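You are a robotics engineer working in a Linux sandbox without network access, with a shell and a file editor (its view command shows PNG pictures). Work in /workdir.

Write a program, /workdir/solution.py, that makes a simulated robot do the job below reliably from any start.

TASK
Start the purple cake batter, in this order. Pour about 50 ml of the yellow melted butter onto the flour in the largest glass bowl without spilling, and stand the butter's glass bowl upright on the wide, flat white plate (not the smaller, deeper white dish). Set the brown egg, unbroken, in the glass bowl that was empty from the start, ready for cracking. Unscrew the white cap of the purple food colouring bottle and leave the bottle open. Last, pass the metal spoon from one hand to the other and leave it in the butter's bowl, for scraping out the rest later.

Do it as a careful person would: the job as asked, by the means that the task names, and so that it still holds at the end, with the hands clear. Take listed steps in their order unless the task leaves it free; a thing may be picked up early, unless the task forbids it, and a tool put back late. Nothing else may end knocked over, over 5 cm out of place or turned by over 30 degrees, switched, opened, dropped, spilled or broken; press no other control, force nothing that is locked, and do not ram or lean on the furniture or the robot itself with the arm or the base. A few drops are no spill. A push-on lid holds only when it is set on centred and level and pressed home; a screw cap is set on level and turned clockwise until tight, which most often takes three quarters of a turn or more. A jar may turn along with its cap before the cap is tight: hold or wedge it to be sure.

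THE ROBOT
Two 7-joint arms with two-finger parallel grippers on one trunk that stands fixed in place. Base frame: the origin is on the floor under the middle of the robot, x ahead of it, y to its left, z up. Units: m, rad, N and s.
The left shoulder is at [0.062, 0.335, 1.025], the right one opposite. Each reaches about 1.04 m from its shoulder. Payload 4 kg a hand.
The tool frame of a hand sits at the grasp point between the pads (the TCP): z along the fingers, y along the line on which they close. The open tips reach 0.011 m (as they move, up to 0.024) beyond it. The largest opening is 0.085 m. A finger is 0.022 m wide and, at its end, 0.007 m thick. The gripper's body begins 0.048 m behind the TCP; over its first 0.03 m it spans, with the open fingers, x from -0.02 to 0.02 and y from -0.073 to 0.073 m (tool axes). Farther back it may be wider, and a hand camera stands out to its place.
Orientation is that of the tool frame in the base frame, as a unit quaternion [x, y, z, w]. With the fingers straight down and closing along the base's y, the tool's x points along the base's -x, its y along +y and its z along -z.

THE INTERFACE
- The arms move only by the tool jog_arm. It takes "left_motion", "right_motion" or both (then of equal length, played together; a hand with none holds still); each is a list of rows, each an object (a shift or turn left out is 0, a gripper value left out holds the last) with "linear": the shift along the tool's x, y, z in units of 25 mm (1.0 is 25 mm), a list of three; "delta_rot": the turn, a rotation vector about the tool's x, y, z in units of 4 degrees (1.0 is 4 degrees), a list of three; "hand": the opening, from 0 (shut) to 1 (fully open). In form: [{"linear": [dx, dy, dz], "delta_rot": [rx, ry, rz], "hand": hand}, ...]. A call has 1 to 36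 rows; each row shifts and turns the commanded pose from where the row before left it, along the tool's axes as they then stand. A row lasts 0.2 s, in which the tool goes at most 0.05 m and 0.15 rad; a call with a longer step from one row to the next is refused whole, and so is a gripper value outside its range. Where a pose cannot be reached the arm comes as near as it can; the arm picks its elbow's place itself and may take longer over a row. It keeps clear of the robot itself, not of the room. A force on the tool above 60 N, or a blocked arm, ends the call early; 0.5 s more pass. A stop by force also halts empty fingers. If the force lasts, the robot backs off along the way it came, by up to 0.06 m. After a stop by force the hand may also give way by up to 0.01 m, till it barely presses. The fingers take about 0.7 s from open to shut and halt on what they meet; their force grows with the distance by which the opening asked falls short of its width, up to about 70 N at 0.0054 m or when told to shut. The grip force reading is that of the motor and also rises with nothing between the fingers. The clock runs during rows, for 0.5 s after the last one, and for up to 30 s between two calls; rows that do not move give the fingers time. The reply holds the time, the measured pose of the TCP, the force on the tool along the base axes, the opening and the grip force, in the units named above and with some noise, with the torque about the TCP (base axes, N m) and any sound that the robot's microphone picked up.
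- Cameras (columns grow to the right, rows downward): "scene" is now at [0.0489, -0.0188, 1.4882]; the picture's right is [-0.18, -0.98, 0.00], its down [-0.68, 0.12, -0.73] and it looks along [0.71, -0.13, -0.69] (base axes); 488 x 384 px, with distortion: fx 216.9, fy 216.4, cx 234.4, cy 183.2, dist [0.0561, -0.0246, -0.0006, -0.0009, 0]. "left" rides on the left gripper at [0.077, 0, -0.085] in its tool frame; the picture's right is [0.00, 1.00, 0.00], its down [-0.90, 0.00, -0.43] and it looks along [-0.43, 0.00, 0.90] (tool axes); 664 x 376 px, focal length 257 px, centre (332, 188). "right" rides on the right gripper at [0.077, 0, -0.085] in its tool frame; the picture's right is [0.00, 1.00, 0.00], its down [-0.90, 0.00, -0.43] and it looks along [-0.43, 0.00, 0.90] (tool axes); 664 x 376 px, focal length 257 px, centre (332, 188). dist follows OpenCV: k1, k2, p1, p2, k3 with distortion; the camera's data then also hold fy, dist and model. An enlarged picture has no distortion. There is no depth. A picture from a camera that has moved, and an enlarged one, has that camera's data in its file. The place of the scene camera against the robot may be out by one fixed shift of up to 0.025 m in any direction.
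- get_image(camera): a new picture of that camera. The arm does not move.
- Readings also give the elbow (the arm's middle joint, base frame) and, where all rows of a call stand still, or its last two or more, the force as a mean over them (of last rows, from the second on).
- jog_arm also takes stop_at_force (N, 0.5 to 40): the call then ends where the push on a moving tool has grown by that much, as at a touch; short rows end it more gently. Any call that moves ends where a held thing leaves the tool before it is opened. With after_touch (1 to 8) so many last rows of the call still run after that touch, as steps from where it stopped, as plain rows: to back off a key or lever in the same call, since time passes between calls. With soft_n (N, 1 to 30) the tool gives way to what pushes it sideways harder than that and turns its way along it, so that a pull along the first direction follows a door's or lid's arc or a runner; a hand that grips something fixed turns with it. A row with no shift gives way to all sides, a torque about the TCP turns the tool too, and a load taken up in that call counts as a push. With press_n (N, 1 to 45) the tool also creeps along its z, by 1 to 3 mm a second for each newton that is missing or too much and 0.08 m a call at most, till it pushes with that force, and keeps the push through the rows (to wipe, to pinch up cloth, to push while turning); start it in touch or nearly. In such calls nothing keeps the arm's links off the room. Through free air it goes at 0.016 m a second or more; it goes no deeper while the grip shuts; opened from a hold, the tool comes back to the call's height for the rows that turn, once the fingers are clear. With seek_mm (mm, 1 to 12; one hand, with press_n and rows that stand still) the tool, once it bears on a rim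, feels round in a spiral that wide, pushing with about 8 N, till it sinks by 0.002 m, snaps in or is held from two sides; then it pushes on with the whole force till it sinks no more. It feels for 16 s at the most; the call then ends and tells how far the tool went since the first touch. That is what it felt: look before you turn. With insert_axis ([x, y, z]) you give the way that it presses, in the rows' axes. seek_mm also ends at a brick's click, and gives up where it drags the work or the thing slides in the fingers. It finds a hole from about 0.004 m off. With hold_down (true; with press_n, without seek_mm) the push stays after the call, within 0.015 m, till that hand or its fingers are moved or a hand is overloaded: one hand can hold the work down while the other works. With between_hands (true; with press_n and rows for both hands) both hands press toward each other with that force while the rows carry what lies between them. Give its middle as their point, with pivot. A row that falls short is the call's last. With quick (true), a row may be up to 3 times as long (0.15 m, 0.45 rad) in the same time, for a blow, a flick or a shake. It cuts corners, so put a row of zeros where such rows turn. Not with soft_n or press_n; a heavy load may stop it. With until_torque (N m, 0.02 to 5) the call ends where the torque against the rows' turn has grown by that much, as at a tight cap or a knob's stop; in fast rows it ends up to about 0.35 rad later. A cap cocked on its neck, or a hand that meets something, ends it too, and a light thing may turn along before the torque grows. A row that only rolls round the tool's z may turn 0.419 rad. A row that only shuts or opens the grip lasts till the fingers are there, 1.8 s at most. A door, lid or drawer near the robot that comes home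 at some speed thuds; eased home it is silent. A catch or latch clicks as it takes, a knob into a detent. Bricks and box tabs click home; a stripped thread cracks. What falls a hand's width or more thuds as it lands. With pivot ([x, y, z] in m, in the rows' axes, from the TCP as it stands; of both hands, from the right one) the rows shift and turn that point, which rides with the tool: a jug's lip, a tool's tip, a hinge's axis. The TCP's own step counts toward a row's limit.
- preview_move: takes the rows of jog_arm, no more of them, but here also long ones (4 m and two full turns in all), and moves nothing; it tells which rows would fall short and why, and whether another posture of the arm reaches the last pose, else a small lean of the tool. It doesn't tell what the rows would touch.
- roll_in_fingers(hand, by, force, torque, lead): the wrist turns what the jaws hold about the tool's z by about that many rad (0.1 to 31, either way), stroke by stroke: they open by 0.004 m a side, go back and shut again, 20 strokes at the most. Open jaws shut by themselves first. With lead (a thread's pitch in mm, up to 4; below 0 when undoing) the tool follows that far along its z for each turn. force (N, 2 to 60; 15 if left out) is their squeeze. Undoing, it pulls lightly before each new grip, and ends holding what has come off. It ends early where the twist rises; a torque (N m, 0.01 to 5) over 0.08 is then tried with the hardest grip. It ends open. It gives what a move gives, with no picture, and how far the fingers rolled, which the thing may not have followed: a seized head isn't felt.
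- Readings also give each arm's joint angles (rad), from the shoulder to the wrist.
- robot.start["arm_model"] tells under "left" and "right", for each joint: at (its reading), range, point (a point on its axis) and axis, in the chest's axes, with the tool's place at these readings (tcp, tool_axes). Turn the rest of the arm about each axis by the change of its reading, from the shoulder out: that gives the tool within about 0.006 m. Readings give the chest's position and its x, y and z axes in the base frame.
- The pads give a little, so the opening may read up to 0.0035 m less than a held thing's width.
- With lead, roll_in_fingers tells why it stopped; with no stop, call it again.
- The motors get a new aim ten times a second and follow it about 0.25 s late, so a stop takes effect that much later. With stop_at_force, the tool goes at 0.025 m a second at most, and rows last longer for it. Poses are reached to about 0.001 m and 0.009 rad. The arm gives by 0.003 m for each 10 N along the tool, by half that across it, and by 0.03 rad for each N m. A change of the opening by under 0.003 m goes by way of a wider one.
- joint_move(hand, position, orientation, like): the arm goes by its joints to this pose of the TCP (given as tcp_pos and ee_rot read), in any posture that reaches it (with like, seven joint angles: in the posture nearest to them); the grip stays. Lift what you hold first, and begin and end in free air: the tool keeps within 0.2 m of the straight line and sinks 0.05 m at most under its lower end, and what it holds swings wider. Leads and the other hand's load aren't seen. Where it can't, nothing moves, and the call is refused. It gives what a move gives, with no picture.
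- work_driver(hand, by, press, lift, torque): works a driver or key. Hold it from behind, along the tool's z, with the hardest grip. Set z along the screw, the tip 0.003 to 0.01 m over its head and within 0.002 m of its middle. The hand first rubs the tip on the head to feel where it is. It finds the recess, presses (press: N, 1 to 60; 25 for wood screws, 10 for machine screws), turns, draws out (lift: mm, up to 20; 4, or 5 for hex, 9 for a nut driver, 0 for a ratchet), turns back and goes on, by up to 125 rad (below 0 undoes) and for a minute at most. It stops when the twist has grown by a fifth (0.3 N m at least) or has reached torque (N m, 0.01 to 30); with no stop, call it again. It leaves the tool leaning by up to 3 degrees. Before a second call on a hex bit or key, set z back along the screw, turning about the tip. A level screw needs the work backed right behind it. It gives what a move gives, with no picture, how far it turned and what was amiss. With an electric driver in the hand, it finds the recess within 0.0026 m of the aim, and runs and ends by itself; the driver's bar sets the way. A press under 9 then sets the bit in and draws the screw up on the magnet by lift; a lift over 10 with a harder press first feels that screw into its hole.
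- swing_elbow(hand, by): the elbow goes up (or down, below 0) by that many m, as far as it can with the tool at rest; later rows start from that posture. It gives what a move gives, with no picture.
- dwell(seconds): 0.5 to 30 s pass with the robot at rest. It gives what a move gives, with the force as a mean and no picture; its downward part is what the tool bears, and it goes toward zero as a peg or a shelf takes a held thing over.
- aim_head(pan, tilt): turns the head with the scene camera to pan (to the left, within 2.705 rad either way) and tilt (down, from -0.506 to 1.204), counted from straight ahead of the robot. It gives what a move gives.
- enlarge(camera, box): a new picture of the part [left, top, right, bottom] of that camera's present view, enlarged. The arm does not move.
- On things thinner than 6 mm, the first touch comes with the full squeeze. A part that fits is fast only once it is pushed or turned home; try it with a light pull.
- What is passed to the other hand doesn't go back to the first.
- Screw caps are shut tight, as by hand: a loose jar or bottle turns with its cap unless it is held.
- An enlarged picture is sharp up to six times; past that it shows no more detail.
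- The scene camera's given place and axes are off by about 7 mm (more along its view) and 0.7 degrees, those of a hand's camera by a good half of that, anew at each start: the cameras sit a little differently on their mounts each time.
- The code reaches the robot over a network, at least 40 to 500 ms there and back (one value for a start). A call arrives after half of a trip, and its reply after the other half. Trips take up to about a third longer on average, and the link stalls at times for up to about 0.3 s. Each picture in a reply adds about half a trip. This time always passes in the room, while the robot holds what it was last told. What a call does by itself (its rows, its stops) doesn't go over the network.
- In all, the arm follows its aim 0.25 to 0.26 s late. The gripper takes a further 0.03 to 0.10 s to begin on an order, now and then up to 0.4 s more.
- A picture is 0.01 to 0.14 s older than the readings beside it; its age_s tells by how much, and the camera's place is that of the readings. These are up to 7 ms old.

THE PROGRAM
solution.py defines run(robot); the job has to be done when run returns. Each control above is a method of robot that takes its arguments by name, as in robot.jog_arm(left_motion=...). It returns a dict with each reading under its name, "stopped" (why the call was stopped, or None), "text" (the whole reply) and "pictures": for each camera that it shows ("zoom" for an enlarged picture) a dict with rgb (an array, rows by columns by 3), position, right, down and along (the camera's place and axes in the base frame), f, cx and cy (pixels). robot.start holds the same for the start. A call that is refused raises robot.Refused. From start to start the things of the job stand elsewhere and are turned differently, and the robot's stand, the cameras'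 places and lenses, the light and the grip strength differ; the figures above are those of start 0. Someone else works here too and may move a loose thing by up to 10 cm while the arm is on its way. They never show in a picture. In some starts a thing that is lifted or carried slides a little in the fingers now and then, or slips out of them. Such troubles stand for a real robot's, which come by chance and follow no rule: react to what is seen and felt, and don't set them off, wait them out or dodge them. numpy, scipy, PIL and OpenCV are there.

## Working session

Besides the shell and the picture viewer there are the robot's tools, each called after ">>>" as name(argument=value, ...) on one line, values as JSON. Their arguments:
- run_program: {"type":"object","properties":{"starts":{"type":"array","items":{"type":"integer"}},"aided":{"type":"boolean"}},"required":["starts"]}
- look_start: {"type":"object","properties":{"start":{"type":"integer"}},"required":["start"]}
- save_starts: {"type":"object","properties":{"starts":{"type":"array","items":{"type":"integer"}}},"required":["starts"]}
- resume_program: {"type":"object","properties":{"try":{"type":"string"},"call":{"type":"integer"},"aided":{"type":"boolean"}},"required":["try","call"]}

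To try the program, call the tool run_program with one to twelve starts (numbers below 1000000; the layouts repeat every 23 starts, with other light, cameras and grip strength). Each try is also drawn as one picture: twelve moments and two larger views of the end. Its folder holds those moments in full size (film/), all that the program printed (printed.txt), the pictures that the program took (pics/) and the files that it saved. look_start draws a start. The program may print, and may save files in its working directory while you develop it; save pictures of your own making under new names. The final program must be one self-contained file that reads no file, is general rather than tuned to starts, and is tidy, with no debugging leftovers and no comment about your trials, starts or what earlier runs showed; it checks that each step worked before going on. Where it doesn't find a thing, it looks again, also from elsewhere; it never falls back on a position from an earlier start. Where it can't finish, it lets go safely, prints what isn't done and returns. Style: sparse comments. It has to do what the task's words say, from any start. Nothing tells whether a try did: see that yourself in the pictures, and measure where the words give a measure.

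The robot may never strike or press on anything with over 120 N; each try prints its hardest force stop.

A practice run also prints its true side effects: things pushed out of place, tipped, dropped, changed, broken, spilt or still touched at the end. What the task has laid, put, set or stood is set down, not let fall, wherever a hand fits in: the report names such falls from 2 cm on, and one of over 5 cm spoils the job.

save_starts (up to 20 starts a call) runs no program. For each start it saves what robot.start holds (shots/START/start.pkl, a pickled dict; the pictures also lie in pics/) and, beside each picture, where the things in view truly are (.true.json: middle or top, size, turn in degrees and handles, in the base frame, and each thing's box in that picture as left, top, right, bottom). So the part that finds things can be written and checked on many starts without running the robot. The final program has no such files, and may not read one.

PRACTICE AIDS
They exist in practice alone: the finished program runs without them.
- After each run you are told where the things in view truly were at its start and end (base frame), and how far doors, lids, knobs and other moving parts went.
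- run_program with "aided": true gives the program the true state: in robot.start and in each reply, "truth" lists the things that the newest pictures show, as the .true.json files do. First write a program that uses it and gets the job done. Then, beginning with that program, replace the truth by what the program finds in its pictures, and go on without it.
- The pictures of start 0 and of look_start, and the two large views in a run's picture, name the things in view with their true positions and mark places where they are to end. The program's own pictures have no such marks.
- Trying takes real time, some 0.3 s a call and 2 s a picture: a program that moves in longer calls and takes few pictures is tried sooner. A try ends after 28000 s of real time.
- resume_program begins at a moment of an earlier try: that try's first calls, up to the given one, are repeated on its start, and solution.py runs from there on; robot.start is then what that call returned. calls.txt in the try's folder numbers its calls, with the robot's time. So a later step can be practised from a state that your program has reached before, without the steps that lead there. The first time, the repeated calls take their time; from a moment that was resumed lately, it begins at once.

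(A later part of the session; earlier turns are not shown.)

```bash
cd /workdir && cat dev/e3.py dev/e4.py; echo ------; cat dev/t4.py dev/t5.py dev/vis.py dev/mont.py dev/truth.py; nproc; free -g; ls runs/008_start1 runs/008_start1/pics runs/006_start0/pics
```

```text
def egg(rig,T):
    h='left'; E=np.array(T['egg']['centre']); S=np.array(T['spare glass bowl']['centre'])
    G=Pose(at_height(E,0.885),downward(0,0.15))
    hop(rig,h,G.backed(0.2)); snap(rig,h)
    rig.move(h,G.backed(0.07)); snap(rig,h)
    rig.move(h,G,speed=0.08); show(rig,h); snap(rig,h)
    for w in (0.05,0.0435,0.040):
        rig.grip(h,w); show(rig,h,w); print(extra(rig.state))
        if rig.squeeze(h)>4: break
    rig.move(h,G.shifted(0.1*Z),speed=0.1); show(rig,h,'up'); snap(rig,h); tr(rig,'egg')
    P=Pose(at_height(S,0.90),G.R)
    rig.move(h,P.shifted(0.085*Z)); snap(rig,h); rig.move(h,P,speed=0.08); snap(rig,h)
    print(rig.move(h,P.shifted(-0.025*Z),speed=0.01,ease=0,stop_at_force=2)); show(rig,h,'down'); print(extra(rig.state)); snap(rig,h); tr(rig,'egg')
    rig.grip(h,0.056); show(rig,h); rig.move(h,P.shifted(0.12*Z),speed=0.08); snap(rig,h); tr(rig,'egg','spare glass bowl')
def cap(rig,T):
    Bo=np.array(T['food colouring bottle']['centre'])
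    yaw=deg(-50)
    H=Pose(at_height(Bo,0.901),downward(yaw,deg(78))).backed(0.006)
    hop(rig,'left',H.backed(0.07).shifted(0.2*Z)); snap(rig,'left')
    rig.move('left',H.backed(0.07)); show(rig,'left'); snap(rig,'left')
    rig.move('left',H,speed=0.06); rig.grip('left',0); show(rig,'left','hold'); snap(rig,'left'); tr(rig,'food colouring bottle')
    C=Pose(at_height(Bo,0.957),downward(yaw-0.7))
    hop(rig,'right',C.backed(0.15)); rig.grip('right',0.04)
    rig.move('right',C.backed(0.04)); snap(rig,'right')
    rig.move('right',C,speed=0.05); show(rig,'right'); snap(rig,'right'); snap(rig,'left')
    for k in range(4):
        r=rig.call('roll_in_fingers',hand='right',by=-3.1,force=40,lead=-3,torque=1.5); print(extra(r)); show(rig,'right'); show(rig,'left'); print(r['right_ee_rot'])
        snap(rig,'left'); tr(rig,'food colouring bottle','bottle cap')
        if rig.squeeze('right')>5: break
    sv=snap(rig,'scene'); zoom_at(rig,'scene',sv,C.p,0.12)
    print(rig.move('right',C.backed(0.05),speed=0.02,stop_at_force=6)); show(rig,'right'); snap(rig,'left'); snap(rig,'right'); tr(rig,'food colouring bottle','bottle cap')
def spoon(rig,T):
    s=T['spoon']; c=np.array(s['centre']); a=deg(s['yaw']); h='left'
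    G=Pose(at_height(c,0.876)+0.005*heading(a),downward(a))
    hop(rig,h,G.backed(0.2)); snap(rig,h); rig.grip(h,0.035)
    rig.move(h,G.backed(0.06)); snap(rig,h)
    print(rig.move(h,G.backed(0.01),speed=0.06)); 
    print(rig.move(h,G.backed(-0.01),speed=0.01,ease=0,stop_at_force=3)); show(rig,h,'touch')
    rig.move(h,rig.pose(h).backed(0.003)); rig.grip(h,0); show(rig,h,'shut'); snap(rig,h); tr(rig,'spoon')
    rig.move(h,G.backed(0.1)); show(rig,h,'up'); snap(rig,h); tr(rig,'spoon')
    M=Pose(np.array([0.5,0.0,1.12]),downward(np.pi/2))
    rig.move(h,M); show(rig,h,'shown'); print(rig.state['left_ee_rot'])
    rig.call('aim_head',pan=0,tilt=0.65)
    sv=snap(rig,'scene'); zoom_at(rig,'scene',sv,M.p,0.09); tr(rig,'spoon'); print(rig.weigh(h,3))
    rig.move(h,M.turned(Y*-0.9)); show(rig,h,'shown'); print(rig.state['left_ee_rot']); zoom_at(rig,'scene',sv,M.p,0.09); tr(rig,'spoon')
def run(robot):
    rig=Rig(robot)
    T={t['name']:t for t in robot.start['truth']}
    x=T['egg']['centre'][0]
    {0.562:egg,0.532:cap,0.328:spoon}[x](rig,T)
def cap(rig,T):
    Bo=np.array(T['food colouring bottle']['centre']); hh,ch='right','left'
    hop(rig,ch,Pose(np.array([0.35,0.45,1.15]),downward(0,0.3)))
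    yaw=deg(55)
    H=Pose(at_height(Bo,0.901),downward(yaw,deg(78))).backed(0.006)
    hop(rig,hh,H.backed(0.07).shifted(0.2*Z))
    rig.move(hh,H.backed(0.07)); show(rig,hh); snap(rig,hh)
    rig.move(hh,H,speed=0.06); rig.grip(hh,0); show(rig,hh,'hold'); snap(rig,hh); tr(rig,'food colouring bottle')
    C=Pose(at_height(Bo,0.957),downward(yaw-0.7))
    hop(rig,ch,C.backed(0.08)); rig.grip(ch,0.04)
    rig.move(ch,C.backed(0.04)); snap(rig,ch)
    rig.move(ch,C,speed=0.05); show(rig,ch); snap(rig,ch); snap(rig,hh)
    for k in range(5):
        r=rig.call('roll_in_fingers',hand=ch,by=-2.8,force=40,lead=-3,torque=1.5); print(extra(r)); show(rig,ch); show(rig,hh); print(r[ch+'_ee_rot'])
        snap(rig,hh); tr(rig,'food colouring bottle','bottle cap')
        if rig.squeeze(ch)>5: break
    sv=snap(rig,'scene'); zoom_at(rig,'scene',sv,C.p,0.12)
    print(rig.move(ch,C.backed(0.05),speed=0.02,stop_at_force=6)); show(rig,ch); snap(rig,hh); snap(rig,ch); tr(rig,'food colouring bottle','bottle cap')
def survey(rig,T):
    for h,s in (('left',1),('right',-1)):
        hop(rig,h,Pose(np.array([0.38,s*0.28,1.2]),downward(0,0.3)))
    for h,s in (('left',1),('right',-1)):
        snap(rig,h)
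        for p,yaw,lean in (([0.62,0.22,1.15],0,0.5),([0.58,0.27,1.10],1.3,0.15),([0.58,0.33,1.06],-1.3,0.3)):
            rig.move(h,Pose(np.array(p)*[1,s,1],downward(s*yaw,lean))); show(rig,h); v=snap(rig,h)
            if h=='right' and yaw==0: zoom_at(rig,h,v,T['glass butter bowl']['centre'],0.075)
        rig.move(h,Pose(np.array([0.3,s*0.55,1.2]),downward(s*0.3,0.3))); show(rig,h)
    rig.call('aim_head',pan=0,tilt=0.85); v=snap(rig,'scene')
    for y in (0.3,0,-0.3): zoom_at(rig,'scene',v,[0.58,y,0.87],0.24)
def pour(rig,T):
    h='right'
    B=at_height(T['glass butter bowl']['centre'],0.9055); L=np.array(T['large glass mixing bowl']['centre'])
    yaw=0.1; er=heading(yaw-np.pi/2); s=deg(14)
    R=turn(heading(yaw)*s)@downward(yaw,deg(15))
    hop(rig,'left',Pose(np.array([0.45,0.4,1.2]),downward(0,0.4)))
    G=Pose(B+0.0595*er+0.002*Z,R)
    hop(rig,h,G.shifted(0.16*Z))
    rig.grip(h,0.035)
    rig.move(h,G.backed(0.06)); v=snap(rig,h)
    rig.move(h,G,speed=0.06); rig.grip(h,0)
    rig.move(h,G.shifted(0.12*Z),speed=0.1,ease=3); 
    lipT=G.inverse().apply(B-0.0595*heading(yaw)); 
    up=G.shifted(0.12*Z); lip=up.apply(lipT)
    target=at_height(L,1.015)-0.02*heading(yaw)
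    level=up.shifted(target-lip); ax=-heading(yaw+np.pi/2)
    rig.move(h,level,speed=0.1,ease=3); show(rig,h,'over')
    hop(rig,'left',Pose(at_height(level.p,1.03)+np.array([-0.17,0.25,0]),downward(deg(-48),deg(100))))
    lv=snap(rig,'left')
    for a in (0,45,50,55,62):
        if a:
            rig.move(h,level.turned(ax*deg(30),target),spin=0.3)
            rig.move(h,level.turned(ax*deg(a),target).shifted(-0.03*Z),spin=0.15)
            rig.weigh(h,4); zoom_at(rig,'left',lv,target+0.03*X,0.08); tr(rig,'glass butter bowl')
            rig.move(h,level.turned(ax*deg(30),target),level,spin=0.3)
        print(a,rig.weigh(h,12)); v=snap(rig,h); c=level.apply(G.inverse().apply(B))
        zoom_at(rig,h,v,c-0.02*Z,0.068); zoom_at(rig,'left',lv,c-0.025*Z,0.05)
def run(robot):
    rig=Rig(robot)
    T={t['name']:t for t in robot.start['truth']}
    x=T['egg']['centre'][0]
    {0.532:cap,0.507:pour}.get(x,survey)(rig,T)
------
# rim radii and heights, spoon/bottle/egg shape: bundle over survey runs with the true xy
from vis import *
import pickle
def truth0(run):
    T={}
    f=open(run+'/calls.pkl','rb')
    while True:
        try: n,a,r=pickle.load(f)
        except EOFError: break
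        for t in r.get('truth',[]): T.setdefault(t['name'],t)
    return T
if __name__=='__main__':
  names=['glass butter bowl','spare glass bowl','large glass mixing bowl']
  R0=np.array([0.0595,0.0685,0.099]);H0=np.array([0.9055,0.9095,0.9395])
  obs=[];mounts={}
  for s in (1,2,5,8,10):
    run=f'../runs/008_start{s}';T=truth0(run)
    for f in sorted(glob.glob(run+'/pics/*.png'))[3:]:
        cam=f.split('_')[-1][:-4]
        if cam not in HANDS: continue
        v=load(f)
        for k,n in enumerate(names):
            c0=at_height(T[n]['centre'],H0[k]);c=c0.copy()
            if v.inside(v.project(circle(c,R0[k]))).mean()<0.7: continue
            for reach in (0.015,0.006,0.003):
                px=rim_points(v,c,R0[k],Z,reach)
                if len(px)<20: break
                q=least_squares(lambda x:circle_misses(v,px,x,R0[k]),c,loss='cauchy',f_scale=reach/8); c=q.x
            else:
                good=np.abs(q.fun)<0.001
                if good.sum()>70: obs.append((v,px[good],k,c0,mounts.setdefault((s,cam),len(mounts))))
  def res(x):
    out=[]
    for v,px,k,c0,m in obs:
        v.mount=Pose(x[6+6*m:9+6*m],turn(x[9+6*m:12+6*m]))
        out.append(circle_misses(v,px,at_height(c0,x[3+k]),x[k]))
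    return np.concatenate(out+[x[6:]*0.05])
  q=least_squares(res,np.concatenate([R0,H0,np.zeros(6*len(mounts))]),loss='soft_l1',f_scale=0.0005)
  print(len(obs),q.x[:6],np.median(np.abs(q.fun)))
  for k,m in mounts.items(): print(k,q.x[6+6*m:12+6*m])
  ims=[]
  def top(f,c,yaw,ext,z,s=4000):
    v=load(f); a,b=np.meshgrid(np.arange(-ext[0],ext[0],1/s),np.arange(-ext[1],ext[1],1/s))
    P=at_height(c,z)+a[...,None]*heading(yaw)+b[...,None]*heading(yaw-np.pi/2)
    o=np.ascontiguousarray(v.read(v.rgb,v.project(P))[...,::-1]).astype('uint8')
    for g in range(-12,13):
        x=int((g/100+ext[0])*s);y=int((g/100+ext[1])*s)
        cv2.line(o,(x,0),(x,999),(0,160,0),1);cv2.line(o,(0,y),(1999,y),(0,160,0),1);cv2.putText(o,str(g),(x+1,10),0,0.4,(0,0,255))
    return o
  a=top('../runs/007_start4/pics/006_left',[0.479,-0.022],deg(112),(0.11,0.03),0.863)
  def side(f,c,ext,s=4000):
    v=load(f); d=unit(at_height(np.array(c)-v.camera.p,0)); 
    a,b=np.meshgrid(np.arange(-ext,ext,1/s),np.arange(0.11,-0.01,-1/s))
    o=np.ascontiguousarray(v.read(v.rgb,v.project(np.array(c)+a[...,None]*np.cross(d,Z)+b[...,None]*Z))[...,::-1]).astype('uint8')
    for g in range(-12,13):
        x=int((g/100+ext)*s);y=int((0.11-g/100)*s)
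        cv2.line(o,(x,0),(x,999),(0,160,0),1);cv2.line(o,(0,y),(1999,y),(0,160,0),1);cv2.putText(o,str(g),(1,y),0,0.4,(0,0,255))
    return o
  b=np.hstack([side('../runs/007_start3/pics/005_left',[0.566,0.116,0.85],0.03),side('../runs/007_start3/pics/005_left',[0.532,0.022,0.85],0.03),side('../runs/006_start0/pics/019_zoom',[0.717,-0.384,0.988],0.07)])
  montage([a,b],'m.png',1,1040)
from vis import *
from t4 import truth0
import time,sys
N={'butter':'glass butter bowl','empty':'spare glass bowl','mixing':'large glass mixing bowl'}
def hand_spheres_px(v):  # crude finger mask for old pictures
    if v.name in HANDS and v.focal[0]<260:
        m=np.ones(v.rgb.shape[:2],np.float32)
        for P in ([(0,376),(100,300),(175,280),(200,228),(240,228),(240,376)],[(664,376),(564,300),(489,280),(464,228),(420,228),(420,376)]): cv2.fillPoly(m,[np.array(P)],0)
        m[[0,-1]]=m[:,[0,-1]]=0; v.unhidden=m
for s in map(int,sys.argv[1:]):
    run=f'../runs/008_start{s}';T=truth0(run);views=[]
    for f in sorted(glob.glob(run+'/pics/*.png'))[3:]:
        cam=f.split('_')[-1][:-4]; v=load(f)
        if cam=='scene': continue
        v.name=cam if cam!='zoom' else ('scene' if v.size[0]<600 else 'right'); v.f=f; hand_spheres_px(v); views.append(v)
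    sights=[];t=time.time()
    for v in views:
        for n in N:
            r=find_bowl(v,n,0.85,slack=0.035 if v.name=='scene' else 0.014)
            if r:
                e=r[0]-at_height(T[N[n]]['centre'],0.85+RIMS[n][1])
                if norm(e)>0.06: print('  FALSE',v.f[-14:],n,r[0],len(r[1]))
                else: sights.append((v,(n,0),*r))
    t1=time.time();h,m,c=calibrate(sights,0.85)
    print(s,len(sights),'table',round(h,4),{k[0]:np.round(1000*(p-T[N[k[0]]]['centre'][:2]),1) for k,p in c.items()},round(t1-t,1),round(time.time()-t1,1))
    for k,p in m.items(): print('   ',k,p.p,turn_of(p.R))
    for v in views:
        v.mount=m[v.name];o=[];t=time.time()
        e=lambda p,n:np.round(1000*(p[:2]-T[n]['centre'][:2])).astype(int)
        p=find_plate(v,h); o+=[f"plate{e(p,'side plate')}"] if p is not None else []
        p=find_egg(v,h); o+=[f"egg{e(p.p,'egg')}{'' if p.R[2,2]>0.9 else 'LYING'}"] if p else []
        p=find_bottle(v,h); o+=[f"bottle{e(p,'food colouring bottle')}"] if p is not None else []
        p=find_spoon(v,h); o+=[f"spoon{e(p.p,'spoon')} {np.degrees(wrap(bearing(p.R[:,0])-deg(T['spoon']['yaw']))):.0f}"] if p else []
        print('   ',v.f[-14:-4],*o,f'{time.time()-t:.1f}s')
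from sol import *
import json,glob,os
from mont import montage
np.set_printoptions(precision=4, suppress=True, linewidth=200)
def pic(path):
    path=path.replace('.png','')
    j=json.load(open(path+'.json')); j['rgb']=cv2.imread(path+'.png')[...,::-1].copy(); return j
def load(path,mount=None): return View(pic(path),mount)
def canvas(v,s=1): return cv2.resize(np.ascontiguousarray(v.rgb[...,::-1]).astype('uint8'),None,fx=s,fy=s,interpolation=cv2.INTER_CUBIC)
def dots(im,px,c=(0,0,255),s=1,r=1):
    for u in np.reshape(px,(-1,2)):
        if np.all(np.isfinite(u)) and np.abs(u).max()<1e4: cv2.circle(im,tuple(int(round(a)) for a in ((u+0.5)*s-0.5)),r,c,-1)
    return im
import cv2,numpy as np,sys
def montage(files,out,cols=3,w=None,label=True):
    ims=[cv2.imread(f) if isinstance(f,str) else f for f in files]
    W=w or max(i.shape[1] for i in ims)
    ims2=[]
    for f,i in zip(files,ims):
        s=W/i.shape[1]
        j=cv2.resize(i,None,fx=s,fy=s,interpolation=cv2.INTER_AREA if s<1 else cv2.INTER_CUBIC) if abs(s-1)>1e-6 else i.copy()
        if label and isinstance(f,str): cv2.putText(j,'/'.join(f.replace('/pics','').split('/')[-2:]),(3,12),0,0.4,(0,0,255),1)
        ims2.append(j)
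    rows=[]
    for r in range(0,len(ims2),cols):
        row=ims2[r:r+cols];H=max(i.shape[0] for i in row)
        c=np.zeros((H,W*cols,3),np.uint8)
        for k,i in enumerate(row): c[:i.shape[0],k*W:k*W+min(W,i.shape[1])]=i[:,:W]
        rows.append(c)
    cv2.imwrite(out,np.vstack(rows))
if __name__=='__main__':
    montage(sys.argv[3:],'dev/m.png',int(sys.argv[1]),int(sys.argv[2]) or None)
import json,pickle,glob,sys
import numpy as np
names=None
T={}
for i in range(12):
    d={}
    for c in ['scene','left','right']:
        for t in json.load(open(f'shots/{i}/pics/000_{c}.true.json'))['things']:
            d[t['name']]=t
    T[i]=d
for n in sorted({n for d in T.values() for n in d}):
    print(n)
    for i in T:
        t=T[i].get(n)
        if t: print('  ',i,t['centre'],t['size'],t['yaw'],t['tilt'],t['foot_top_z'],t.get('handles',''))
for i in range(12):
    s=pickle.load(open(f'shots/{i}/start.pkl','rb'))
    print(i,s['left_tcp_pos'],s['right_tcp_pos'],s['left_ee_rot'],s['right_ee_rot'],s['chest position'],s['head pan, tilt'],s['pictures']['scene']['f'],s['pictures']['left']['f'],s['pictures']['right']['f'], s['pictures']['scene']['position'])
    print('    ',s['left_joint angles'],s['right_joint angles'])
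2
               total        used        free      shared  buff/cache   available
Mem:               3           0           3           0           0           3
Swap:              0           0           0
runs/006_start0/pics:
000_left.json
000_left.png
000_right.json
000_right.png
000_scene.json
000_scene.png
007_right.json
007_right.png
012_right.json
012_right.png
017_right.json
017_right.png
018_scene.json
018_scene.png
019_zoom.json
019_zoom.png
023_zoom.json
023_zoom.png
026_right.json
026_right.png
028_zoom.json
028_zoom.png
031_right.json
031_right.png
033_zoom.json
033_zoom.png
036_right.json
036_right.png
038_zoom.json
038_zoom.png
041_right.json
041_right.png
043_zoom.json
043_zoom.png
046_right.json
046_right.png
048_zoom.json
048_zoom.png
051_right.json
051_right.png
053_zoom.json
053_zoom.png
056_right.json
056_right.png
058_zoom.json
058_zoom.png
061_right.json
061_right.png
063_zoom.json
063_zoom.png
066_right.json
066_right.png

runs/008_start1:
calls.pkl
calls.txt
film
film.png
log.txt
pics
printed.txt
solution.py
wall.txt

runs/008_start1/pics:
000_left.json
000_left.png
000_right.json
000_right.png
000_scene.json
000_scene.png
005_left.json
005_left.png
007_left.json
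007_left.png
010_left.json
010_left.png
013_left.json
013_left.png
015_right.json
015_right.png
018_right.json
018_right.png
019_zoom.json
019_zoom.png
021_right.json
021_right.png
024_right.json
024_right.png
028_scene.json
028_scene.png
029_zoom.json
029_zoom.png
030_zoom.json
030_zoom.png
031_zoom.json
031_zoom.png
```

View /workdir/start0/pics/000_scene.png

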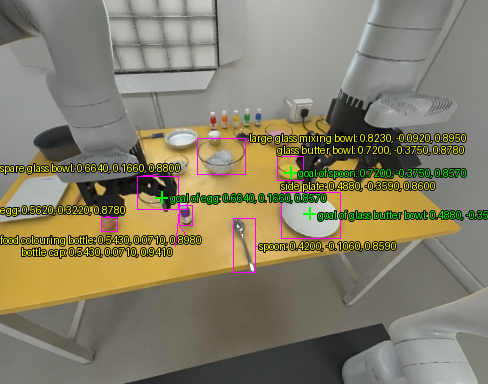

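```bash
cd /workdir && python3 dev/mont.py 3 560 runs/008_start1/pics/0{28_scene,29_zoom,30_zoom,31_zoom,07_left,10_left,18_right,19_zoom,21_right}.png && python3 dev/truth.py | head -150
```

```text
bottle cap
   0 [0.543, 0.071, 0.941] [0.024, 0.024, 0.016] -150.0 0 [0.933, 0.949] 
   1 [0.649, 0.06, 0.941] [0.024, 0.024, 0.016] -39.0 0 [0.933, 0.949] 
   2 [0.62, -0.079, 0.941] [0.024, 0.024, 0.016] 10.0 0 [0.933, 0.949] 
   3 [0.566, 0.116, 0.941] [0.024, 0.024, 0.016] -168.0 0 [0.933, 0.949] 
   4 [0.574, -0.13, 0.941] [0.024, 0.024, 0.016] -41.0 0 [0.933, 0.949] 
   5 [0.663, -0.237, 0.941] [0.024, 0.024, 0.016] -70.0 0 [0.933, 0.949] 
   6 [0.476, -0.007, 0.941] [0.024, 0.024, 0.016] 129.0 0 [0.933, 0.949] 
   7 [0.642, 0.073, 0.941] [0.024, 0.024, 0.016] 105.0 0 [0.933, 0.949] 
   8 [0.39, -0.03, 0.941] [0.024, 0.024, 0.016] 23.0 0 [0.933, 0.949] 
   9 [0.648, 0.029, 0.941] [0.024, 0.024, 0.016] -162.0 0 [0.933, 0.949] 
   10 [0.656, -0.212, 0.941] [0.024, 0.024, 0.016] -144.0 0 [0.933, 0.949] 
   11 [0.642, -0.132, 0.941] [0.024, 0.024, 0.016] -32.0 0 [0.933, 0.949] 
egg
   0 [0.562, 0.322, 0.878] [0.043, 0.043, 0.057] -130.0 0 [0.85, 0.907] 
   1 [0.551, 0.297, 0.878] [0.043, 0.043, 0.057] -4.0 0 [0.85, 0.907] 
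   2 [0.452, 0.02, 0.878] [0.043, 0.043, 0.057] -113.0 0 [0.85, 0.907] 
   3 [0.532, 0.022, 0.878] [0.043, 0.043, 0.057] 106.0 0 [0.85, 0.907] 
   4 [0.328, 0.066, 0.878] [0.043, 0.043, 0.057] 102.0 0 [0.85, 0.907] 
   5 [0.426, 0.432, 0.878] [0.043, 0.043, 0.057] -131.0 0 [0.85, 0.907] 
   6 [0.507, 0.127, 0.878] [0.043, 0.043, 0.057] 137.0 0 [0.85, 0.907] 
   7 [0.504, 0.195, 0.878] [0.043, 0.043, 0.057] -80.0 0 [0.85, 0.907] 
   8 [0.405, 0.467, 0.878] [0.043, 0.043, 0.057] 16.0 0 [0.85, 0.907] 
   9 [0.574, -0.021, 0.878] [0.043, 0.043, 0.057] -68.0 0 [0.85, 0.907] 
   10 [0.473, 0.269, 0.878] [0.043, 0.043, 0.057] -67.0 0 [0.85, 0.907] 
   11 [0.401, 0.113, 0.878] [0.043, 0.043, 0.057] -27.0 0 [0.85, 0.907] 
food colouring bottle
   0 [0.543, 0.071, 0.898] [0.033, 0.033, 0.096] -150.0 0 [0.85, 0.946] 
   1 [0.649, 0.06, 0.898] [0.033, 0.033, 0.096] -39.0 0 [0.85, 0.946] 
   2 [0.62, -0.079, 0.898] [0.033, 0.033, 0.096] 10.0 0 [0.85, 0.946] 
   3 [0.566, 0.116, 0.898] [0.033, 0.033, 0.096] -168.0 0 [0.85, 0.946] 
   4 [0.574, -0.13, 0.898] [0.033, 0.033, 0.096] -41.0 0 [0.85, 0.946] 
   5 [0.663, -0.237, 0.898] [0.033, 0.033, 0.096] -70.0 0 [0.85, 0.946] 
   6 [0.476, -0.007, 0.898] [0.033, 0.033, 0.096] 129.0 0 [0.85, 0.946] 
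   7 [0.642, 0.073, 0.898] [0.033, 0.033, 0.096] 105.0 0 [0.85, 0.946] 
   8 [0.39, -0.03, 0.898] [0.033, 0.033, 0.096] 23.0 0 [0.85, 0.946] 
   9 [0.648, 0.029, 0.898] [0.033, 0.033, 0.096] -162.0 0 [0.85, 0.946] 
   10 [0.656, -0.212, 0.898] [0.033, 0.033, 0.096] -144.0 0 [0.85, 0.946] 
   11 [0.642, -0.132, 0.898] [0.033, 0.033, 0.096] -32.0 0 [0.85, 0.946] 
glass butter bowl
   0 [0.72, -0.375, 0.878] [0.122, 0.122, 0.057] -65.0 0 [0.85, 0.907] 
   1 [0.733, -0.361, 0.878] [0.122, 0.122, 0.057] 156.0 0 [0.85, 0.907] 
   2 [0.771, -0.227, 0.878] [0.122, 0.122, 0.057] -49.0 0 [0.85, 0.907] 
   3 [0.74, -0.199, 0.878] [0.122, 0.122, 0.057] 48.0 0 [0.85, 0.907] 
   4 [0.688, -0.314, 0.878] [0.122, 0.122, 0.057] 53.0 0 [0.85, 0.907] 
   5 [0.79, -0.253, 0.878] [0.122, 0.122, 0.057] 100.0 0 [0.85, 0.907] 
   6 [0.668, -0.196, 0.878] [0.122, 0.122, 0.057] 179.0 0 [0.85, 0.907] 
   7 [0.799, -0.241, 0.878] [0.122, 0.122, 0.057] -169.0 0 [0.85, 0.907] 
   8 [0.684, -0.199, 0.878] [0.122, 0.122, 0.057] 108.0 0 [0.85, 0.907] 
   9 [0.716, -0.361, 0.878] [0.122, 0.122, 0.057] 179.0 0 [0.85, 0.907] 
   10 [0.774, -0.332, 0.878] [0.122, 0.122, 0.057] 90.0 0 [0.85, 0.907] 
   11 [0.708, -0.327, 0.878] [0.122, 0.122, 0.057] -1.0 0 [0.85, 0.907] 
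large glass mixing bowl
   0 [0.823, -0.092, 0.895] [0.201, 0.201, 0.091] 104.0 0 [0.85, 0.941] 
   1 [0.8, 0.001, 0.895] [0.201, 0.201, 0.091] -90.0 0 [0.85, 0.941] 
   2 [0.83, -0.027, 0.895] [0.201, 0.201, 0.091] -1.0 0 [0.85, 0.941] 
   3 [0.8, 0.001, 0.895] [0.201, 0.201, 0.091] -90.0 0 [0.85, 0.941] 
   4 [0.72, -0.079, 0.895] [0.201, 0.201, 0.091] 84.0 0 [0.85, 0.941] 
   5 [0.794, 0.022, 0.895] [0.201, 0.201, 0.091] -9.0 0 [0.85, 0.941] 
   6 [0.713, -0.002, 0.895] [0.201, 0.201, 0.091] -97.0 0 [0.85, 0.941] 
   7 [0.833, -0.024, 0.895] [0.201, 0.201, 0.091] 4.0 0 [0.85, 0.941] 
   8 [0.744, 0.021, 0.895] [0.201, 0.201, 0.091] 78.0 0 [0.85, 0.941] 
   9 [0.807, -0.094, 0.895] [0.201, 0.201, 0.091] 1.0 0 [0.85, 0.941] 
   10 [0.809, -0.143, 0.895] [0.201, 0.201, 0.091] 91.0 0 [0.85, 0.941] 
   11 [0.827, -0.104, 0.895] [0.201, 0.201, 0.091] 13.0 0 [0.85, 0.941] 
side plate
   0 [0.488, -0.359, 0.86] [0.2, 0.197, 0.02] -71.0 0 [0.85, 0.87] 
   1 [0.499, -0.426, 0.86] [0.2, 0.197, 0.02] -15.0 0 [0.85, 0.87] 
   2 [0.497, -0.279, 0.86] [0.2, 0.197, 0.02] 5.0 0 [0.85, 0.87] 
   3 [0.468, -0.31, 0.86] [0.2, 0.197, 0.02] -10.0 0 [0.85, 0.87] 
   4 [0.44, -0.371, 0.86] [0.2, 0.197, 0.02] -169.0 0 [0.85, 0.87] 
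   5 [0.461, -0.428, 0.86] [0.2, 0.197, 0.02] 44.0 0 [0.85, 0.87] 
   6 [0.432, -0.416, 0.86] [0.2, 0.197, 0.02] 25.0 0 [0.85, 0.87] 
   7 [0.551, -0.433, 0.86] [0.2, 0.197, 0.02] -1.0 0 [0.85, 0.87] 
   8 [0.416, -0.362, 0.86] [0.2, 0.197, 0.02] 155.0 0 [0.85, 0.87] 
   9 [0.437, -0.265, 0.86] [0.2, 0.197, 0.02] 93.0 0 [0.85, 0.87] 
   10 [0.453, -0.474, 0.86] [0.2, 0.197, 0.02] 14.0 0 [0.85, 0.87] 
   11 [0.517, -0.344, 0.86] [0.2, 0.197, 0.02] 88.0 0 [0.85, 0.87] 
spare glass bowl
   0 [0.664, 0.166, 0.88] [0.14, 0.14, 0.061] 97.0 0 [0.85, 0.911] 
   1 [0.745, 0.395, 0.88] [0.14, 0.14, 0.061] -94.0 0 [0.85, 0.911] 
   2 [0.665, 0.305, 0.88] [0.14, 0.14, 0.061] 38.0 0 [0.85, 0.911] 
   3 [0.668, 0.344, 0.88] [0.14, 0.14, 0.061] 57.0 0 [0.85, 0.911] 
   4 [0.608, 0.333, 0.88] [0.14, 0.14, 0.061] 4.0 0 [0.85, 0.911] 
   5 [0.613, 0.425, 0.88] [0.14, 0.14, 0.061] 145.0 0 [0.85, 0.911] 
   6 [0.571, 0.384, 0.88] [0.14, 0.14, 0.061] -171.0 0 [0.85, 0.911] 
   7 [0.677, 0.365, 0.88] [0.14, 0.14, 0.061] -97.0 0 [0.85, 0.911] 
   8 [0.604, 0.32, 0.88] [0.14, 0.14, 0.061] -68.0 0 [0.85, 0.911] 
   9 [0.679, 0.194, 0.88] [0.14, 0.14, 0.061] -16.0 0 [0.85, 0.911] 
   10 [0.681, 0.363, 0.88] [0.14, 0.14, 0.061] -29.0 0 [0.85, 0.911] 
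   11 [0.632, 0.375, 0.88] [0.14, 0.14, 0.061] 24.0 0 [0.85, 0.911] 
spoon
   0 [0.42, -0.106, 0.859] [0.189, 0.039, 0.018] 4.0 0 [0.85, 0.868] [[0.394, -0.108, 0.858]]
   1 [0.419, -0.093, 0.859] [0.189, 0.039, 0.018] -3.0 0 [0.85, 0.868] [[0.393, -0.092, 0.858]]
   2 [0.475, 0.197, 0.859] [0.189, 0.039, 0.018] -132.0 0 [0.85, 0.868] [[0.493, 0.216, 0.858]]
   3 [0.434, -0.051, 0.859] [0.189, 0.039, 0.018] -77.0 0 [0.85, 0.868] [[0.428, -0.025, 0.858]]
   4 [0.479, -0.022, 0.859] [0.189, 0.039, 0.018] 112.0 0 [0.85, 0.868] [[0.489, -0.046, 0.858]]
   5 [0.57, -0.027, 0.859] [0.189, 0.039, 0.018] -124.0 0 [0.85, 0.868] [[0.585, -0.005, 0.858]]
   6 [0.402, 0.008, 0.859] [0.189, 0.039, 0.018] 98.0 0 [0.85, 0.868] [[0.406, -0.018, 0.858]]
   7 [0.523, -0.016, 0.859] [0.189, 0.039, 0.018] -45.0 0 [0.85, 0.868] [[0.504, 0.002, 0.858]]
   8 [0.408, 0.133, 0.859] [0.189, 0.039, 0.018] 87.0 0 [0.85, 0.868] [[0.407, 0.107, 0.858]]
   9 [0.426, -0.053, 0.859] [0.189, 0.039, 0.018] -152.0 0 [0.85, 0.868] [[0.449, -0.041, 0.858]]
   10 [0.546, 0.013, 0.859] [0.189, 0.039, 0.018] 150.0 0 [0.85, 0.868] [[0.569, 0.0, 0.858]]
   11 [0.561, -0.002, 0.859] [0.189, 0.039, 0.018] -92.0 0 [0.85, 0.868] [[0.562, 0.024, 0.858]]
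0 [0.3559, 0.1222, 1.1509] [0.3, -0.2268, 1.2225] [0.0, 1.0, 0.0, 0.0] [0.0, 1.0, 0.0, 0.0] [0.0001, -0.0, 1.0249] [-0.176, 0.759] 216.9 257.2 257.2 [ 0.0489 -0.0188  1.4882]
     [0.422, 0.122, -0.218, 1.395, 0.026, 1.627, 2.503] [1.34, -0.169, 0.735, 1.401, 0.119, 1.864, 2.564]
1 [0.3667, 0.0845, 1.1765] [0.3747, -0.2669, 1.15] [0.0, 1.0, 0.0, 0.0] [0.0, 1.0, 0.0, 0.0] [-0.0, -0.0001, 1.0248] [-0.14, 0.771] 211.8 257.2 257.2 [ 0.0487 -0.0147  1.4869]
     [0.572, 0.201, -0.134, 1.216, 0.026, 1.726, 2.443] [2.04, -0.429, 1.279, 1.538, 0.415, 1.721, 2.419]
2 [0.3622, 0.1023, 1.2021] [0.3854, -0.2508, 1.151] [0.0, 1.0, 0.0, 0.0] [0.0, 1.0, 0.0, 0.0] [0.0, 0.0001, 1.0249] [0.087, 0.71] 212.1 257.2 257.2 [0.0533 0.0096 1.4935]
     [0.604, 0.175, -0.051, 1.166, 0.009, 1.803, 2.491] [2.119, -0.374, 1.407, 1.499, 0.372, 1.696, 2.466]
3 [0.3601, 0.1092, 1.1704] [0.2975, -0.5857, 1.15] [0.0, 1.0, 0.0, 0.0] [0.0, 1.0, 0.0, 0.0] [-0.0001, 0.0001, 1.0246] [-0.042, 0.815] 222.5 257.2 257.2 [ 0.0465 -0.0043  1.4823]
     [0.524, 0.148, -0.133, 1.3, 0.019, 1.693, 2.489] [-0.948, 0.087, -0.136, 1.435, 0.012, 1.62, -2.33]
4 [0.3725, 0.0519, 1.1729] [0.2604, -0.6172, 1.2068] [0.0, 1.0, 0.0, 0.0] [0.0, 1.0, 0.0, 0.0] [-0.0001, 0.0001, 1.0249] [-0.122, 0.96] 238.7 257.2 257.2 [ 0.0345 -0.0111  1.4682]
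     [0.691, 0.262, -0.047, 1.147, 0.012, 1.733, 2.407] [-0.717, 0.101, 0.291, 1.237, -0.03, 1.806, -2.142]
5 [0.3527, 0.1309, 1.151] [0.3281, -0.1836, 1.1977] [0.0, 1.0, 0.0, 0.0] [0.0, 1.0, 0.0, 0.0] [0.0, -0.0, 1.0246] [-0.054, 0.902] 256.9 257.2 257.2 [ 0.0398 -0.0052  1.4736]
     [0.229, 0.115, -0.422, 1.41, 0.047, 1.625, 2.496] [0.682, -0.01, 0.185, 1.384, 0.002, 1.77, 2.644]
6 [0.3484, 0.142, 1.2293] [0.3976, -0.2313, 1.1513] [0.0, 1.0, 0.0, 0.0] [0.0, 1.0, 0.0, 0.0] [0.0, 0.0, 1.0249] [-0.112, 0.96] 239.8 257.2 257.2 [ 0.0346 -0.0102  1.4682]
     [0.45, 0.112, -0.148, 1.152, 0.017, 1.88, 2.548] [-0.658, 0.25, -1.227, 1.401, 0.236, 1.651, 2.602]
7 [0.4271, 0.1705, 1.1508] [0.2964, -0.588, 1.151] [0.0, 1.0, 0.0, 0.0] [0.0, 1.0, 0.0, 0.0] [-0.0, -0.0001, 1.0248] [0.0, 0.895] 206.1 257.2 257.2 [4.0600e-02 1.0000e-04 1.4744e+00]
     [-0.005, 0.253, -0.569, 1.272, 0.136, 1.655, 2.602] [-0.794, 0.086, 0.044, 1.433, -0.003, 1.623, -2.306]
8 [0.3594, 0.1118, 1.1509] [0.3128, -0.5719, 1.1757] [0.0, 1.0, 0.0, 0.0] [0.0, 1.0, 0.0, 0.0] [0.0, -0.0, 1.025] [-0.009, 0.803] 229.0 257.2 257.2 [ 4.7500e-02 -9.0000e-04  1.4835e+00]
     [0.578, 0.136, -0.059, 1.375, 0.009, 1.63, 2.506] [-0.625, 0.087, 0.162, 1.353, -0.014, 1.703, -2.358]
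9 [0.3657, 0.0877, 1.1509] [0.2635, -0.615, 1.201] [0.0, 1.0, 0.0, 0.0] [0.0, 1.0, 0.0, 0.0] [0.0001, -0.0, 1.0248] [-0.019, 0.845] 251.2 257.2 257.2 [ 0.0445 -0.0019  1.4794]
     [0.667, 0.183, 0.0, 1.318, 0.0, 1.641, 2.475] [-0.525, 0.099, 0.501, 1.265, -0.049, 1.787, -2.128]
10 [0.3617, 0.104, 1.1509] [0.4175, -0.3483, 1.1511] [0.0, 1.0, 0.0, 0.0] [0.001, 1.0, 0.0, 0.001] [-0.0, 0.0001, 1.0247] [-0.173, 0.67] 224.9 257.2 257.2 [ 0.0544 -0.0194  1.498 ]
     [0.595, 0.152, -0.054, 1.356, 0.009, 1.634, 2.492] [2.03, -0.56, 1.342, 1.438, 0.56, 1.803, 2.557]
11 [0.4564, 0.0568, 1.1819] [0.2659, -0.6133, 1.1511] [0.0, 1.0, 0.0, 0.0] [0.0, 1.0, 0.0, 0.0] [0.0001, 0.0002, 1.0249] [-0.031, 0.853] 237.8 257.2 257.2 [ 0.0437 -0.0031  1.4784]
     [0.555, 0.442, -0.094, 0.853, 0.042, 1.847, 2.513] [-0.923, 0.086, 0.026, 1.433, -0.002, 1.623, -2.192]
```

View /workdir/dev/m.png

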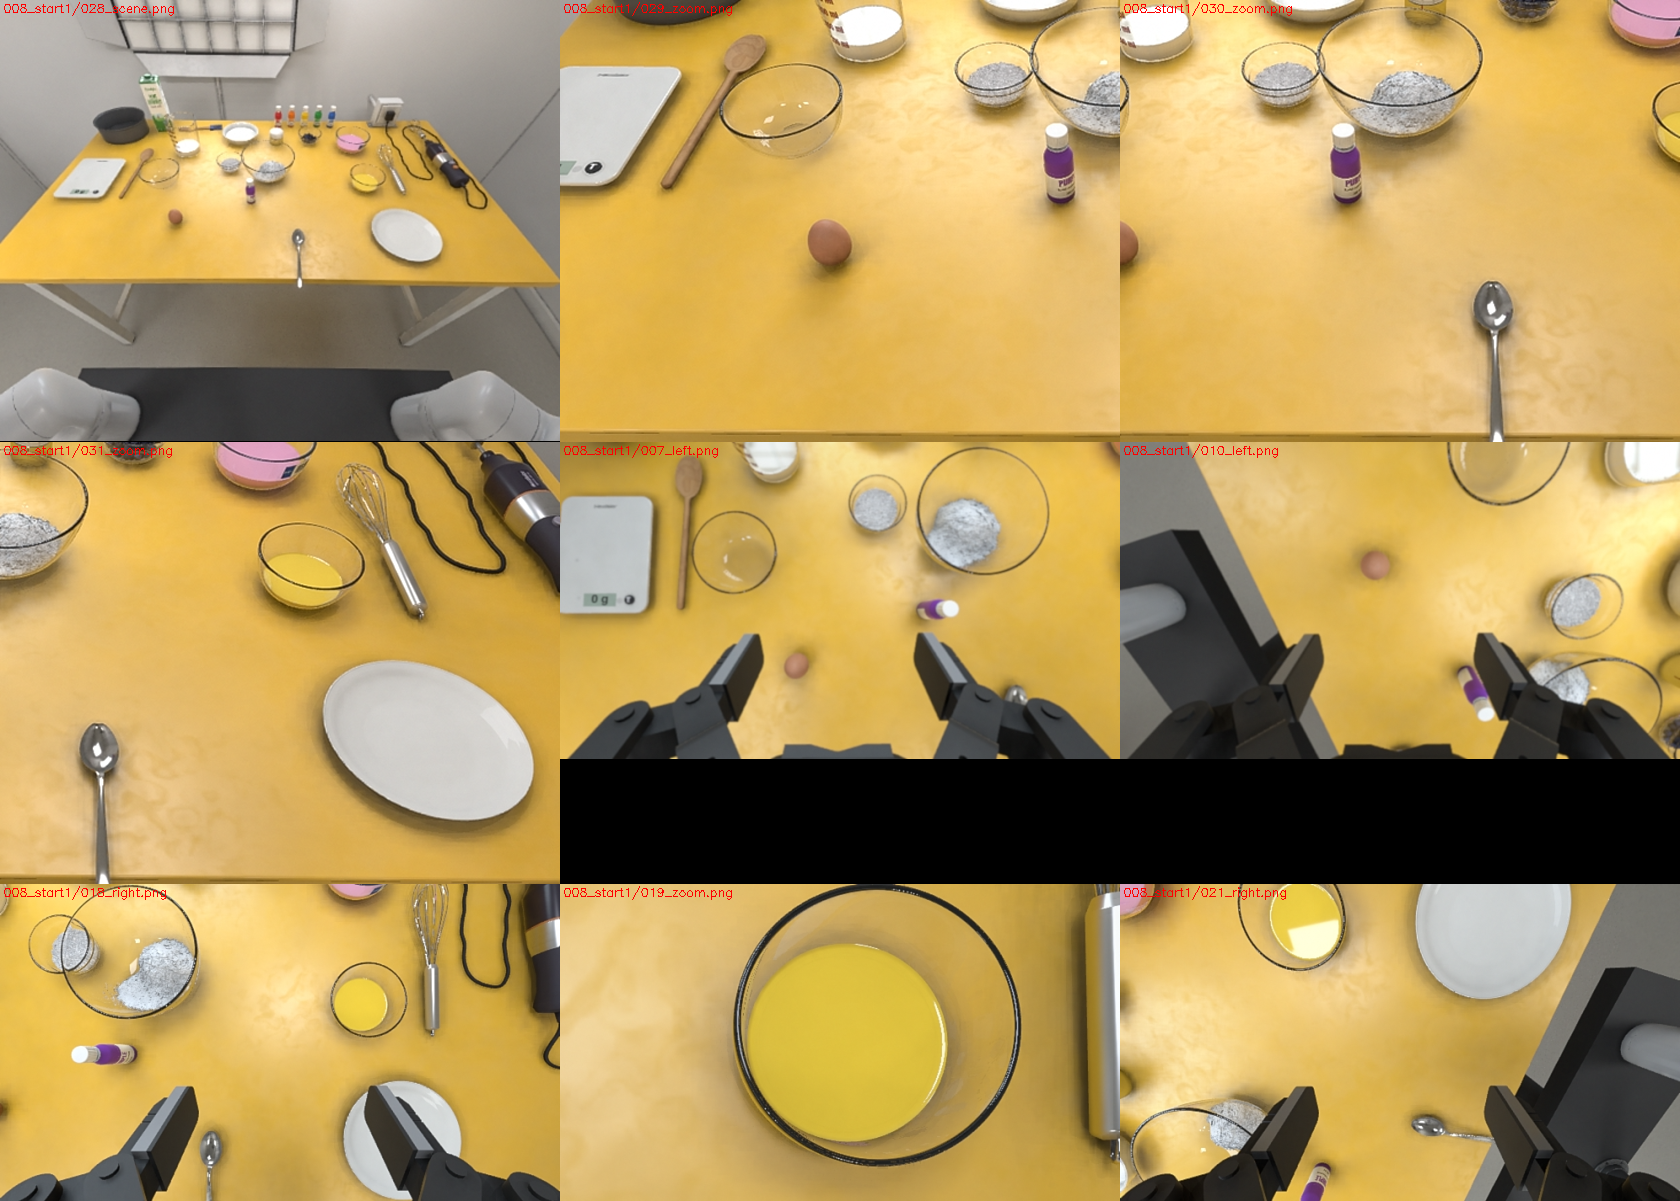

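```bash
cd /workdir && cat dev/e2.py; python3 dev/mont.py 4 440 runs/006_start0/pics/0{12_right,17_right,19_zoom,23_zoom,31_right,33_zoom,41_right,43_zoom,51_right,53_zoom,61_right,66_right}.png; cat runs/006_start0/calls.txt | cut -c1-150 | head -30; cat runs/006_start0/printed.txt | cut -c1-260 | head -40
```

```text
def run(robot):
    rig=Rig(robot); h='right'
    T={t['name']:np.array(t['centre']) for t in robot.start['truth']}
    B=at_height(T['glass butter bowl'],0.9055); L=T['large glass mixing bowl']
    hop(rig,'left',Pose(np.array([0.45,0.4,1.2]),downward(0,0.4)))
    yaw=0.1; er=heading(yaw-np.pi/2); s=deg(14)
    R=turn(heading(yaw)*s)@downward(yaw,deg(15))
    print(R)
    G=Pose(B+0.0595*er+0.002*Z,R)
    hop(rig,h,G.shifted(0.2*Z))
    rig.grip(h,0.035)
    rig.move(h,G.backed(0.06)); v=snap(rig,h)
    print('tare',rig.weigh(h,10))
    print(rig.move(h,G,speed=0.06)); show(rig,h,'at')
    rig.grip(h,0); show(rig,h,'shut'); v=snap(rig,h); tr(rig,'glass butter bowl')
    rig.move(h,G.shifted(0.13*Z),speed=0.1,ease=3); show(rig,h,'lifted')
    print('full',rig.weigh(h,20)); v=snap(rig,h); tr(rig,'glass butter bowl')
    sv=snap(rig,'scene'); zoom_at(rig,'scene',sv,B+0.11*Z,0.07)
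    lipT=G.inverse().apply(B-0.0595*heading(yaw)); 
    up=G.shifted(0.13*Z); lip=up.apply(lipT)
    target=at_height(L,1.01)-0.02*heading(yaw)
    level=up.shifted(target-lip); ax=-heading(yaw+np.pi/2)
    rig.move(h,level.turned(ax*deg(20),target),speed=0.1,ease=3); show(rig,h,'over')
    for a in (35,45,50,55,60,65,70,75,80):
        drop=-Z*0.035*min(1,(a-20)/35)
        rig.move(h,level.turned(ax*deg(a),target).shifted(drop),spin=0.15); 
        zoom_at(rig,'scene',sv,target,0.13); tr(rig,'glass butter bowl')
        print(a,rig.weigh(h,15),extra(rig.state)); show(rig,h,a); snap(rig,h)
1 7.3 s joint_move
2 14.7 s joint_move
3 15.9 s jog_arm
4 17.8 s jog_arm
5 18.0 s get_image
6 28.7 s dwell
7 30.6 s jog_arm
8 32.1 s jog_arm
9 32.2 s get_image
10 35.0 s jog_arm
11 55.7 s dwell
12 55.8 s get_image
13 56.1 s get_image
14 56.4 s enlarge
15 61.1 s jog_arm
16 63.7 s jog_arm
17 63.9 s enlarge
18 79.7 s dwell
19 79.8 s get_image
20 82.1 s jog_arm
21 82.3 s enlarge
22 98.0 s dwell
23 98.2 s get_image
24 99.8 s jog_arm
25 100.0 s enlarge
26 115.7 s dwell
27 115.9 s get_image
28 117.4 s jog_arm
29 117.6 s enlarge
30 133.3 s dwell
[hop] t=7.3 left p=[0.4501, 0.3995, 1.1997] q=[-0.223, -0.08, 0.028, 1.522, -0.096, 1.312, 0.26] F=[0.2, -0.7, 0.1] T=[-0.01, 0.0, 0.0] open=0.0853 gf=0.1 stop=None
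   wanted [-0.2459 -0.0802  0.0116  1.5212 -0.1014  1.3136  0.2641] (0.0005916079783099434, 0.0031074721457723005) []
[[ 0.9674  0.0969  0.2342]
 [ 0.0341 -0.9654  0.2583]
 [ 0.2511 -0.2419 -0.9372]]
[hop] t=14.7 right p=[0.7256, -0.4347, 1.1074] q=[-0.295, 0.883, 0.044, 0.342, -0.361, 1.754, 0.291] F=[-0.1, 0.9, 0.8] T=[-0.03, -0.01, 0.01] open=0.0853 gf=0.0 stop=None
   wanted [-0.303   0.8817  0.0007  0.349  -0.3279  1.7461  0.2864] (0.0006106715662901048, 0.0036780198927830543) []
tare [-0.01  0.02  0.  ]
None
[at] t=30.6 right p=[0.7268, -0.4339, 0.9072] q=[-0.314, 0.878, -0.028, 1.005, -0.335, 1.127, 0.492] F=[-1.1, 0.1, 0.1] T=[0.03, -0.01, -0.03] open=0.0348 gf=0.1 stop=None
[shut] t=32.1 right p=[0.7271, -0.4343, 0.9073] q=[-0.311, 0.88, -0.024, 1.0, -0.33, 1.131, 0.489] F=[-0.9, -0.3, -0.1] T=[0.04, -0.01, 0.05] open=0.0047 gf=67.4 stop=None
    truth {'name': 'glass butter bowl', 'centre': [0.725, -0.376, 0.878], 'yaw': -69.0, 'tilt': 0, 'foot_top_z': [0.85, 0.907]}
[lifted] t=35.0 right p=[0.7248, -0.434, 1.0375] q=[-0.309, 0.813, -0.016, 0.716, -0.314, 1.461, 0.379] F=[0.5, 0.5, -2.9] T=[-0.1, -0.02, 0.02] open=0.0047 gf=66.5 stop=None
full [ 0.04 -0.02 -2.55]
    truth {'name': 'glass butter bowl', 'centre': [0.723, -0.376, 1.009], 'yaw': -69.0, 'tilt': 0, 'foot_top_z': [0.98, 1.038]}
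[over] t=61.1 right p=[0.8645, -0.1488, 1.033] q=[0.145, 0.902, 0.014, 0.691, -0.276, 0.939, 0.061] F=[0.4, 0.0, -2.8] T=[-0.13, -0.01, 0.01] open=0.0047 gf=67.3 stop=None
    truth {'name': 'glass butter bowl', 'centre': [0.869, -0.088, 1.01], 'yaw': -72.0, 'tilt': 35, 'foot_top_z': [0.943, 1.077]}
35 [ 0.04 -0.02 -2.6 ] []
[35] t=79.7 right p=[0.8559, -0.1469, 1.0312] q=[0.077, 0.75, -0.143, 1.189, -0.34, 0.342, 0.281] F=[0.2, 0.6, -2.6] T=[-0.15, 0.04, -0.01] open=0.0047 gf=67.5 stop=None
    truth {'name': 'glass butter bowl', 'centre': [0.866, -0.09, 1.01], 'yaw': -73.0, 'tilt': 45, 'foot_top_z': [0.937, 1.083]}
45 [-0.03 -0.01 -2.32] []
[45] t=98.0 right p=[0.8496, -0.15, 1.0285] q=[-0.077, 0.757, -0.407, 1.403, -0.323, -0.03, 0.435] F=[-0.5, 0.2, -2.8] T=[-0.13, 0.03, 0.01] open=0.0047 gf=66.5 stop=None
    truth {'name': 'glass butter bowl', 'centre': [0.864, -0.09, 1.01], 'yaw': -74.0, 'tilt': 50, 'foot_top_z': [0.934, 1.086]}
50 [-0.04  0.02 -2.17] []
[50] t=115.7 right p=[0.8456, -0.1496, 1.0264] q=[-0.154, 0.792, -0.539, 1.491, -0.25, -0.213, 0.459] F=[0.9, -0.8, -1.8] T=[-0.1, 0.05, -0.01] open=0.0047 gf=67.2 stop=None
    truth {'name': 'glass butter bowl', 'centre': [0.861, -0.09, 1.011], 'yaw': -75.0, 'tilt': 56, 'foot_top_z': [0.933, 1.089]}
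55 [-0.04  0.01 -2.05] []
[55] t=133.3 right p=[0.8414, -0.15, 1.0251] q=[-0.236, 0.852, -0.672, 1.567, -0.164, -0.394, 0.503] F=[0.4, 1.3, -2.6] T=[-0.11, 0.04, 0.0] open=0.0047 gf=67.2 stop=None
    truth {'name': 'glass butter bowl', 'centre': [0.857, -0.09, 1.016], 'yaw': -76.0, 'tilt': 60, 'foot_top_z': [0.937, 1.095]}
60 [ 0.02  0.08 -1.94] []
[60] t=151.0 right p=[0.8363, -0.1503, 1.0277] q=[-0.269, 0.888, -0.726, 1.625, -0.077, -0.534, 0.487] F=[0.2, 0.2, -2.1] T=[-0.14, 0.05, 0.03] open=0.0047 gf=67.5 stop=None
    truth {'name': 'glass butter bowl', 'centre': [0.855, -0.09, 1.021], 'yaw': -78.0, 'tilt': 66, 'foot_top_z': [0.941, 1.101]}
65 [ 0.06 -0.02 -1.96] []
[65] t=168.6 right p=[0.833, -0.1511, 1.0299] q=[-0.283, 0.935, -0.75, 1.674, 0.01, -0.689, 0.478] F=[0.3, 0.0, -1.9] T=[-0.1, 0.03, -0.03] open=0.0047 gf=67.0 stop=None
    truth {'name': 'glass butter bowl', 'centre': [0.849, -0.09, 1.024], 'yaw': -79.0, 'tilt': 70, 'foot_top_z': [0.944, 1.104]}
70 [-0.01 -0.04 -1.86] []
[70] t=186.3 right p=[0.8274, -0.1509, 1.0309] q=[-0.298, 0.979, -0.764, 1.71, 0.103, -0.813, 0.469] F=[-0.6, -0.3, -2.1] T=[-0.13, 0.03, 0.01] open=0.0047 gf=66.9 stop=None
    truth {'name': 'glass butter bowl', 'centre': [0.845, -0.091, 1.029], 'yaw': -80.0, 'tilt': 75, 'foot_top_z': [0.95, 1.109]}
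75 [-0.03  0.04 -1.9 ] []
[75] t=204.1 right p=[0.8222, -0.1518, 1.0335] q=[-0.298, 1.026, -0.763, 1.738, 0.175, -0.949, 0.471] F=[-0.2, 0.1, -1.9] T=[-0.16, 0.07, 0.0] open=0.0047 gf=67.2 stop=None
```

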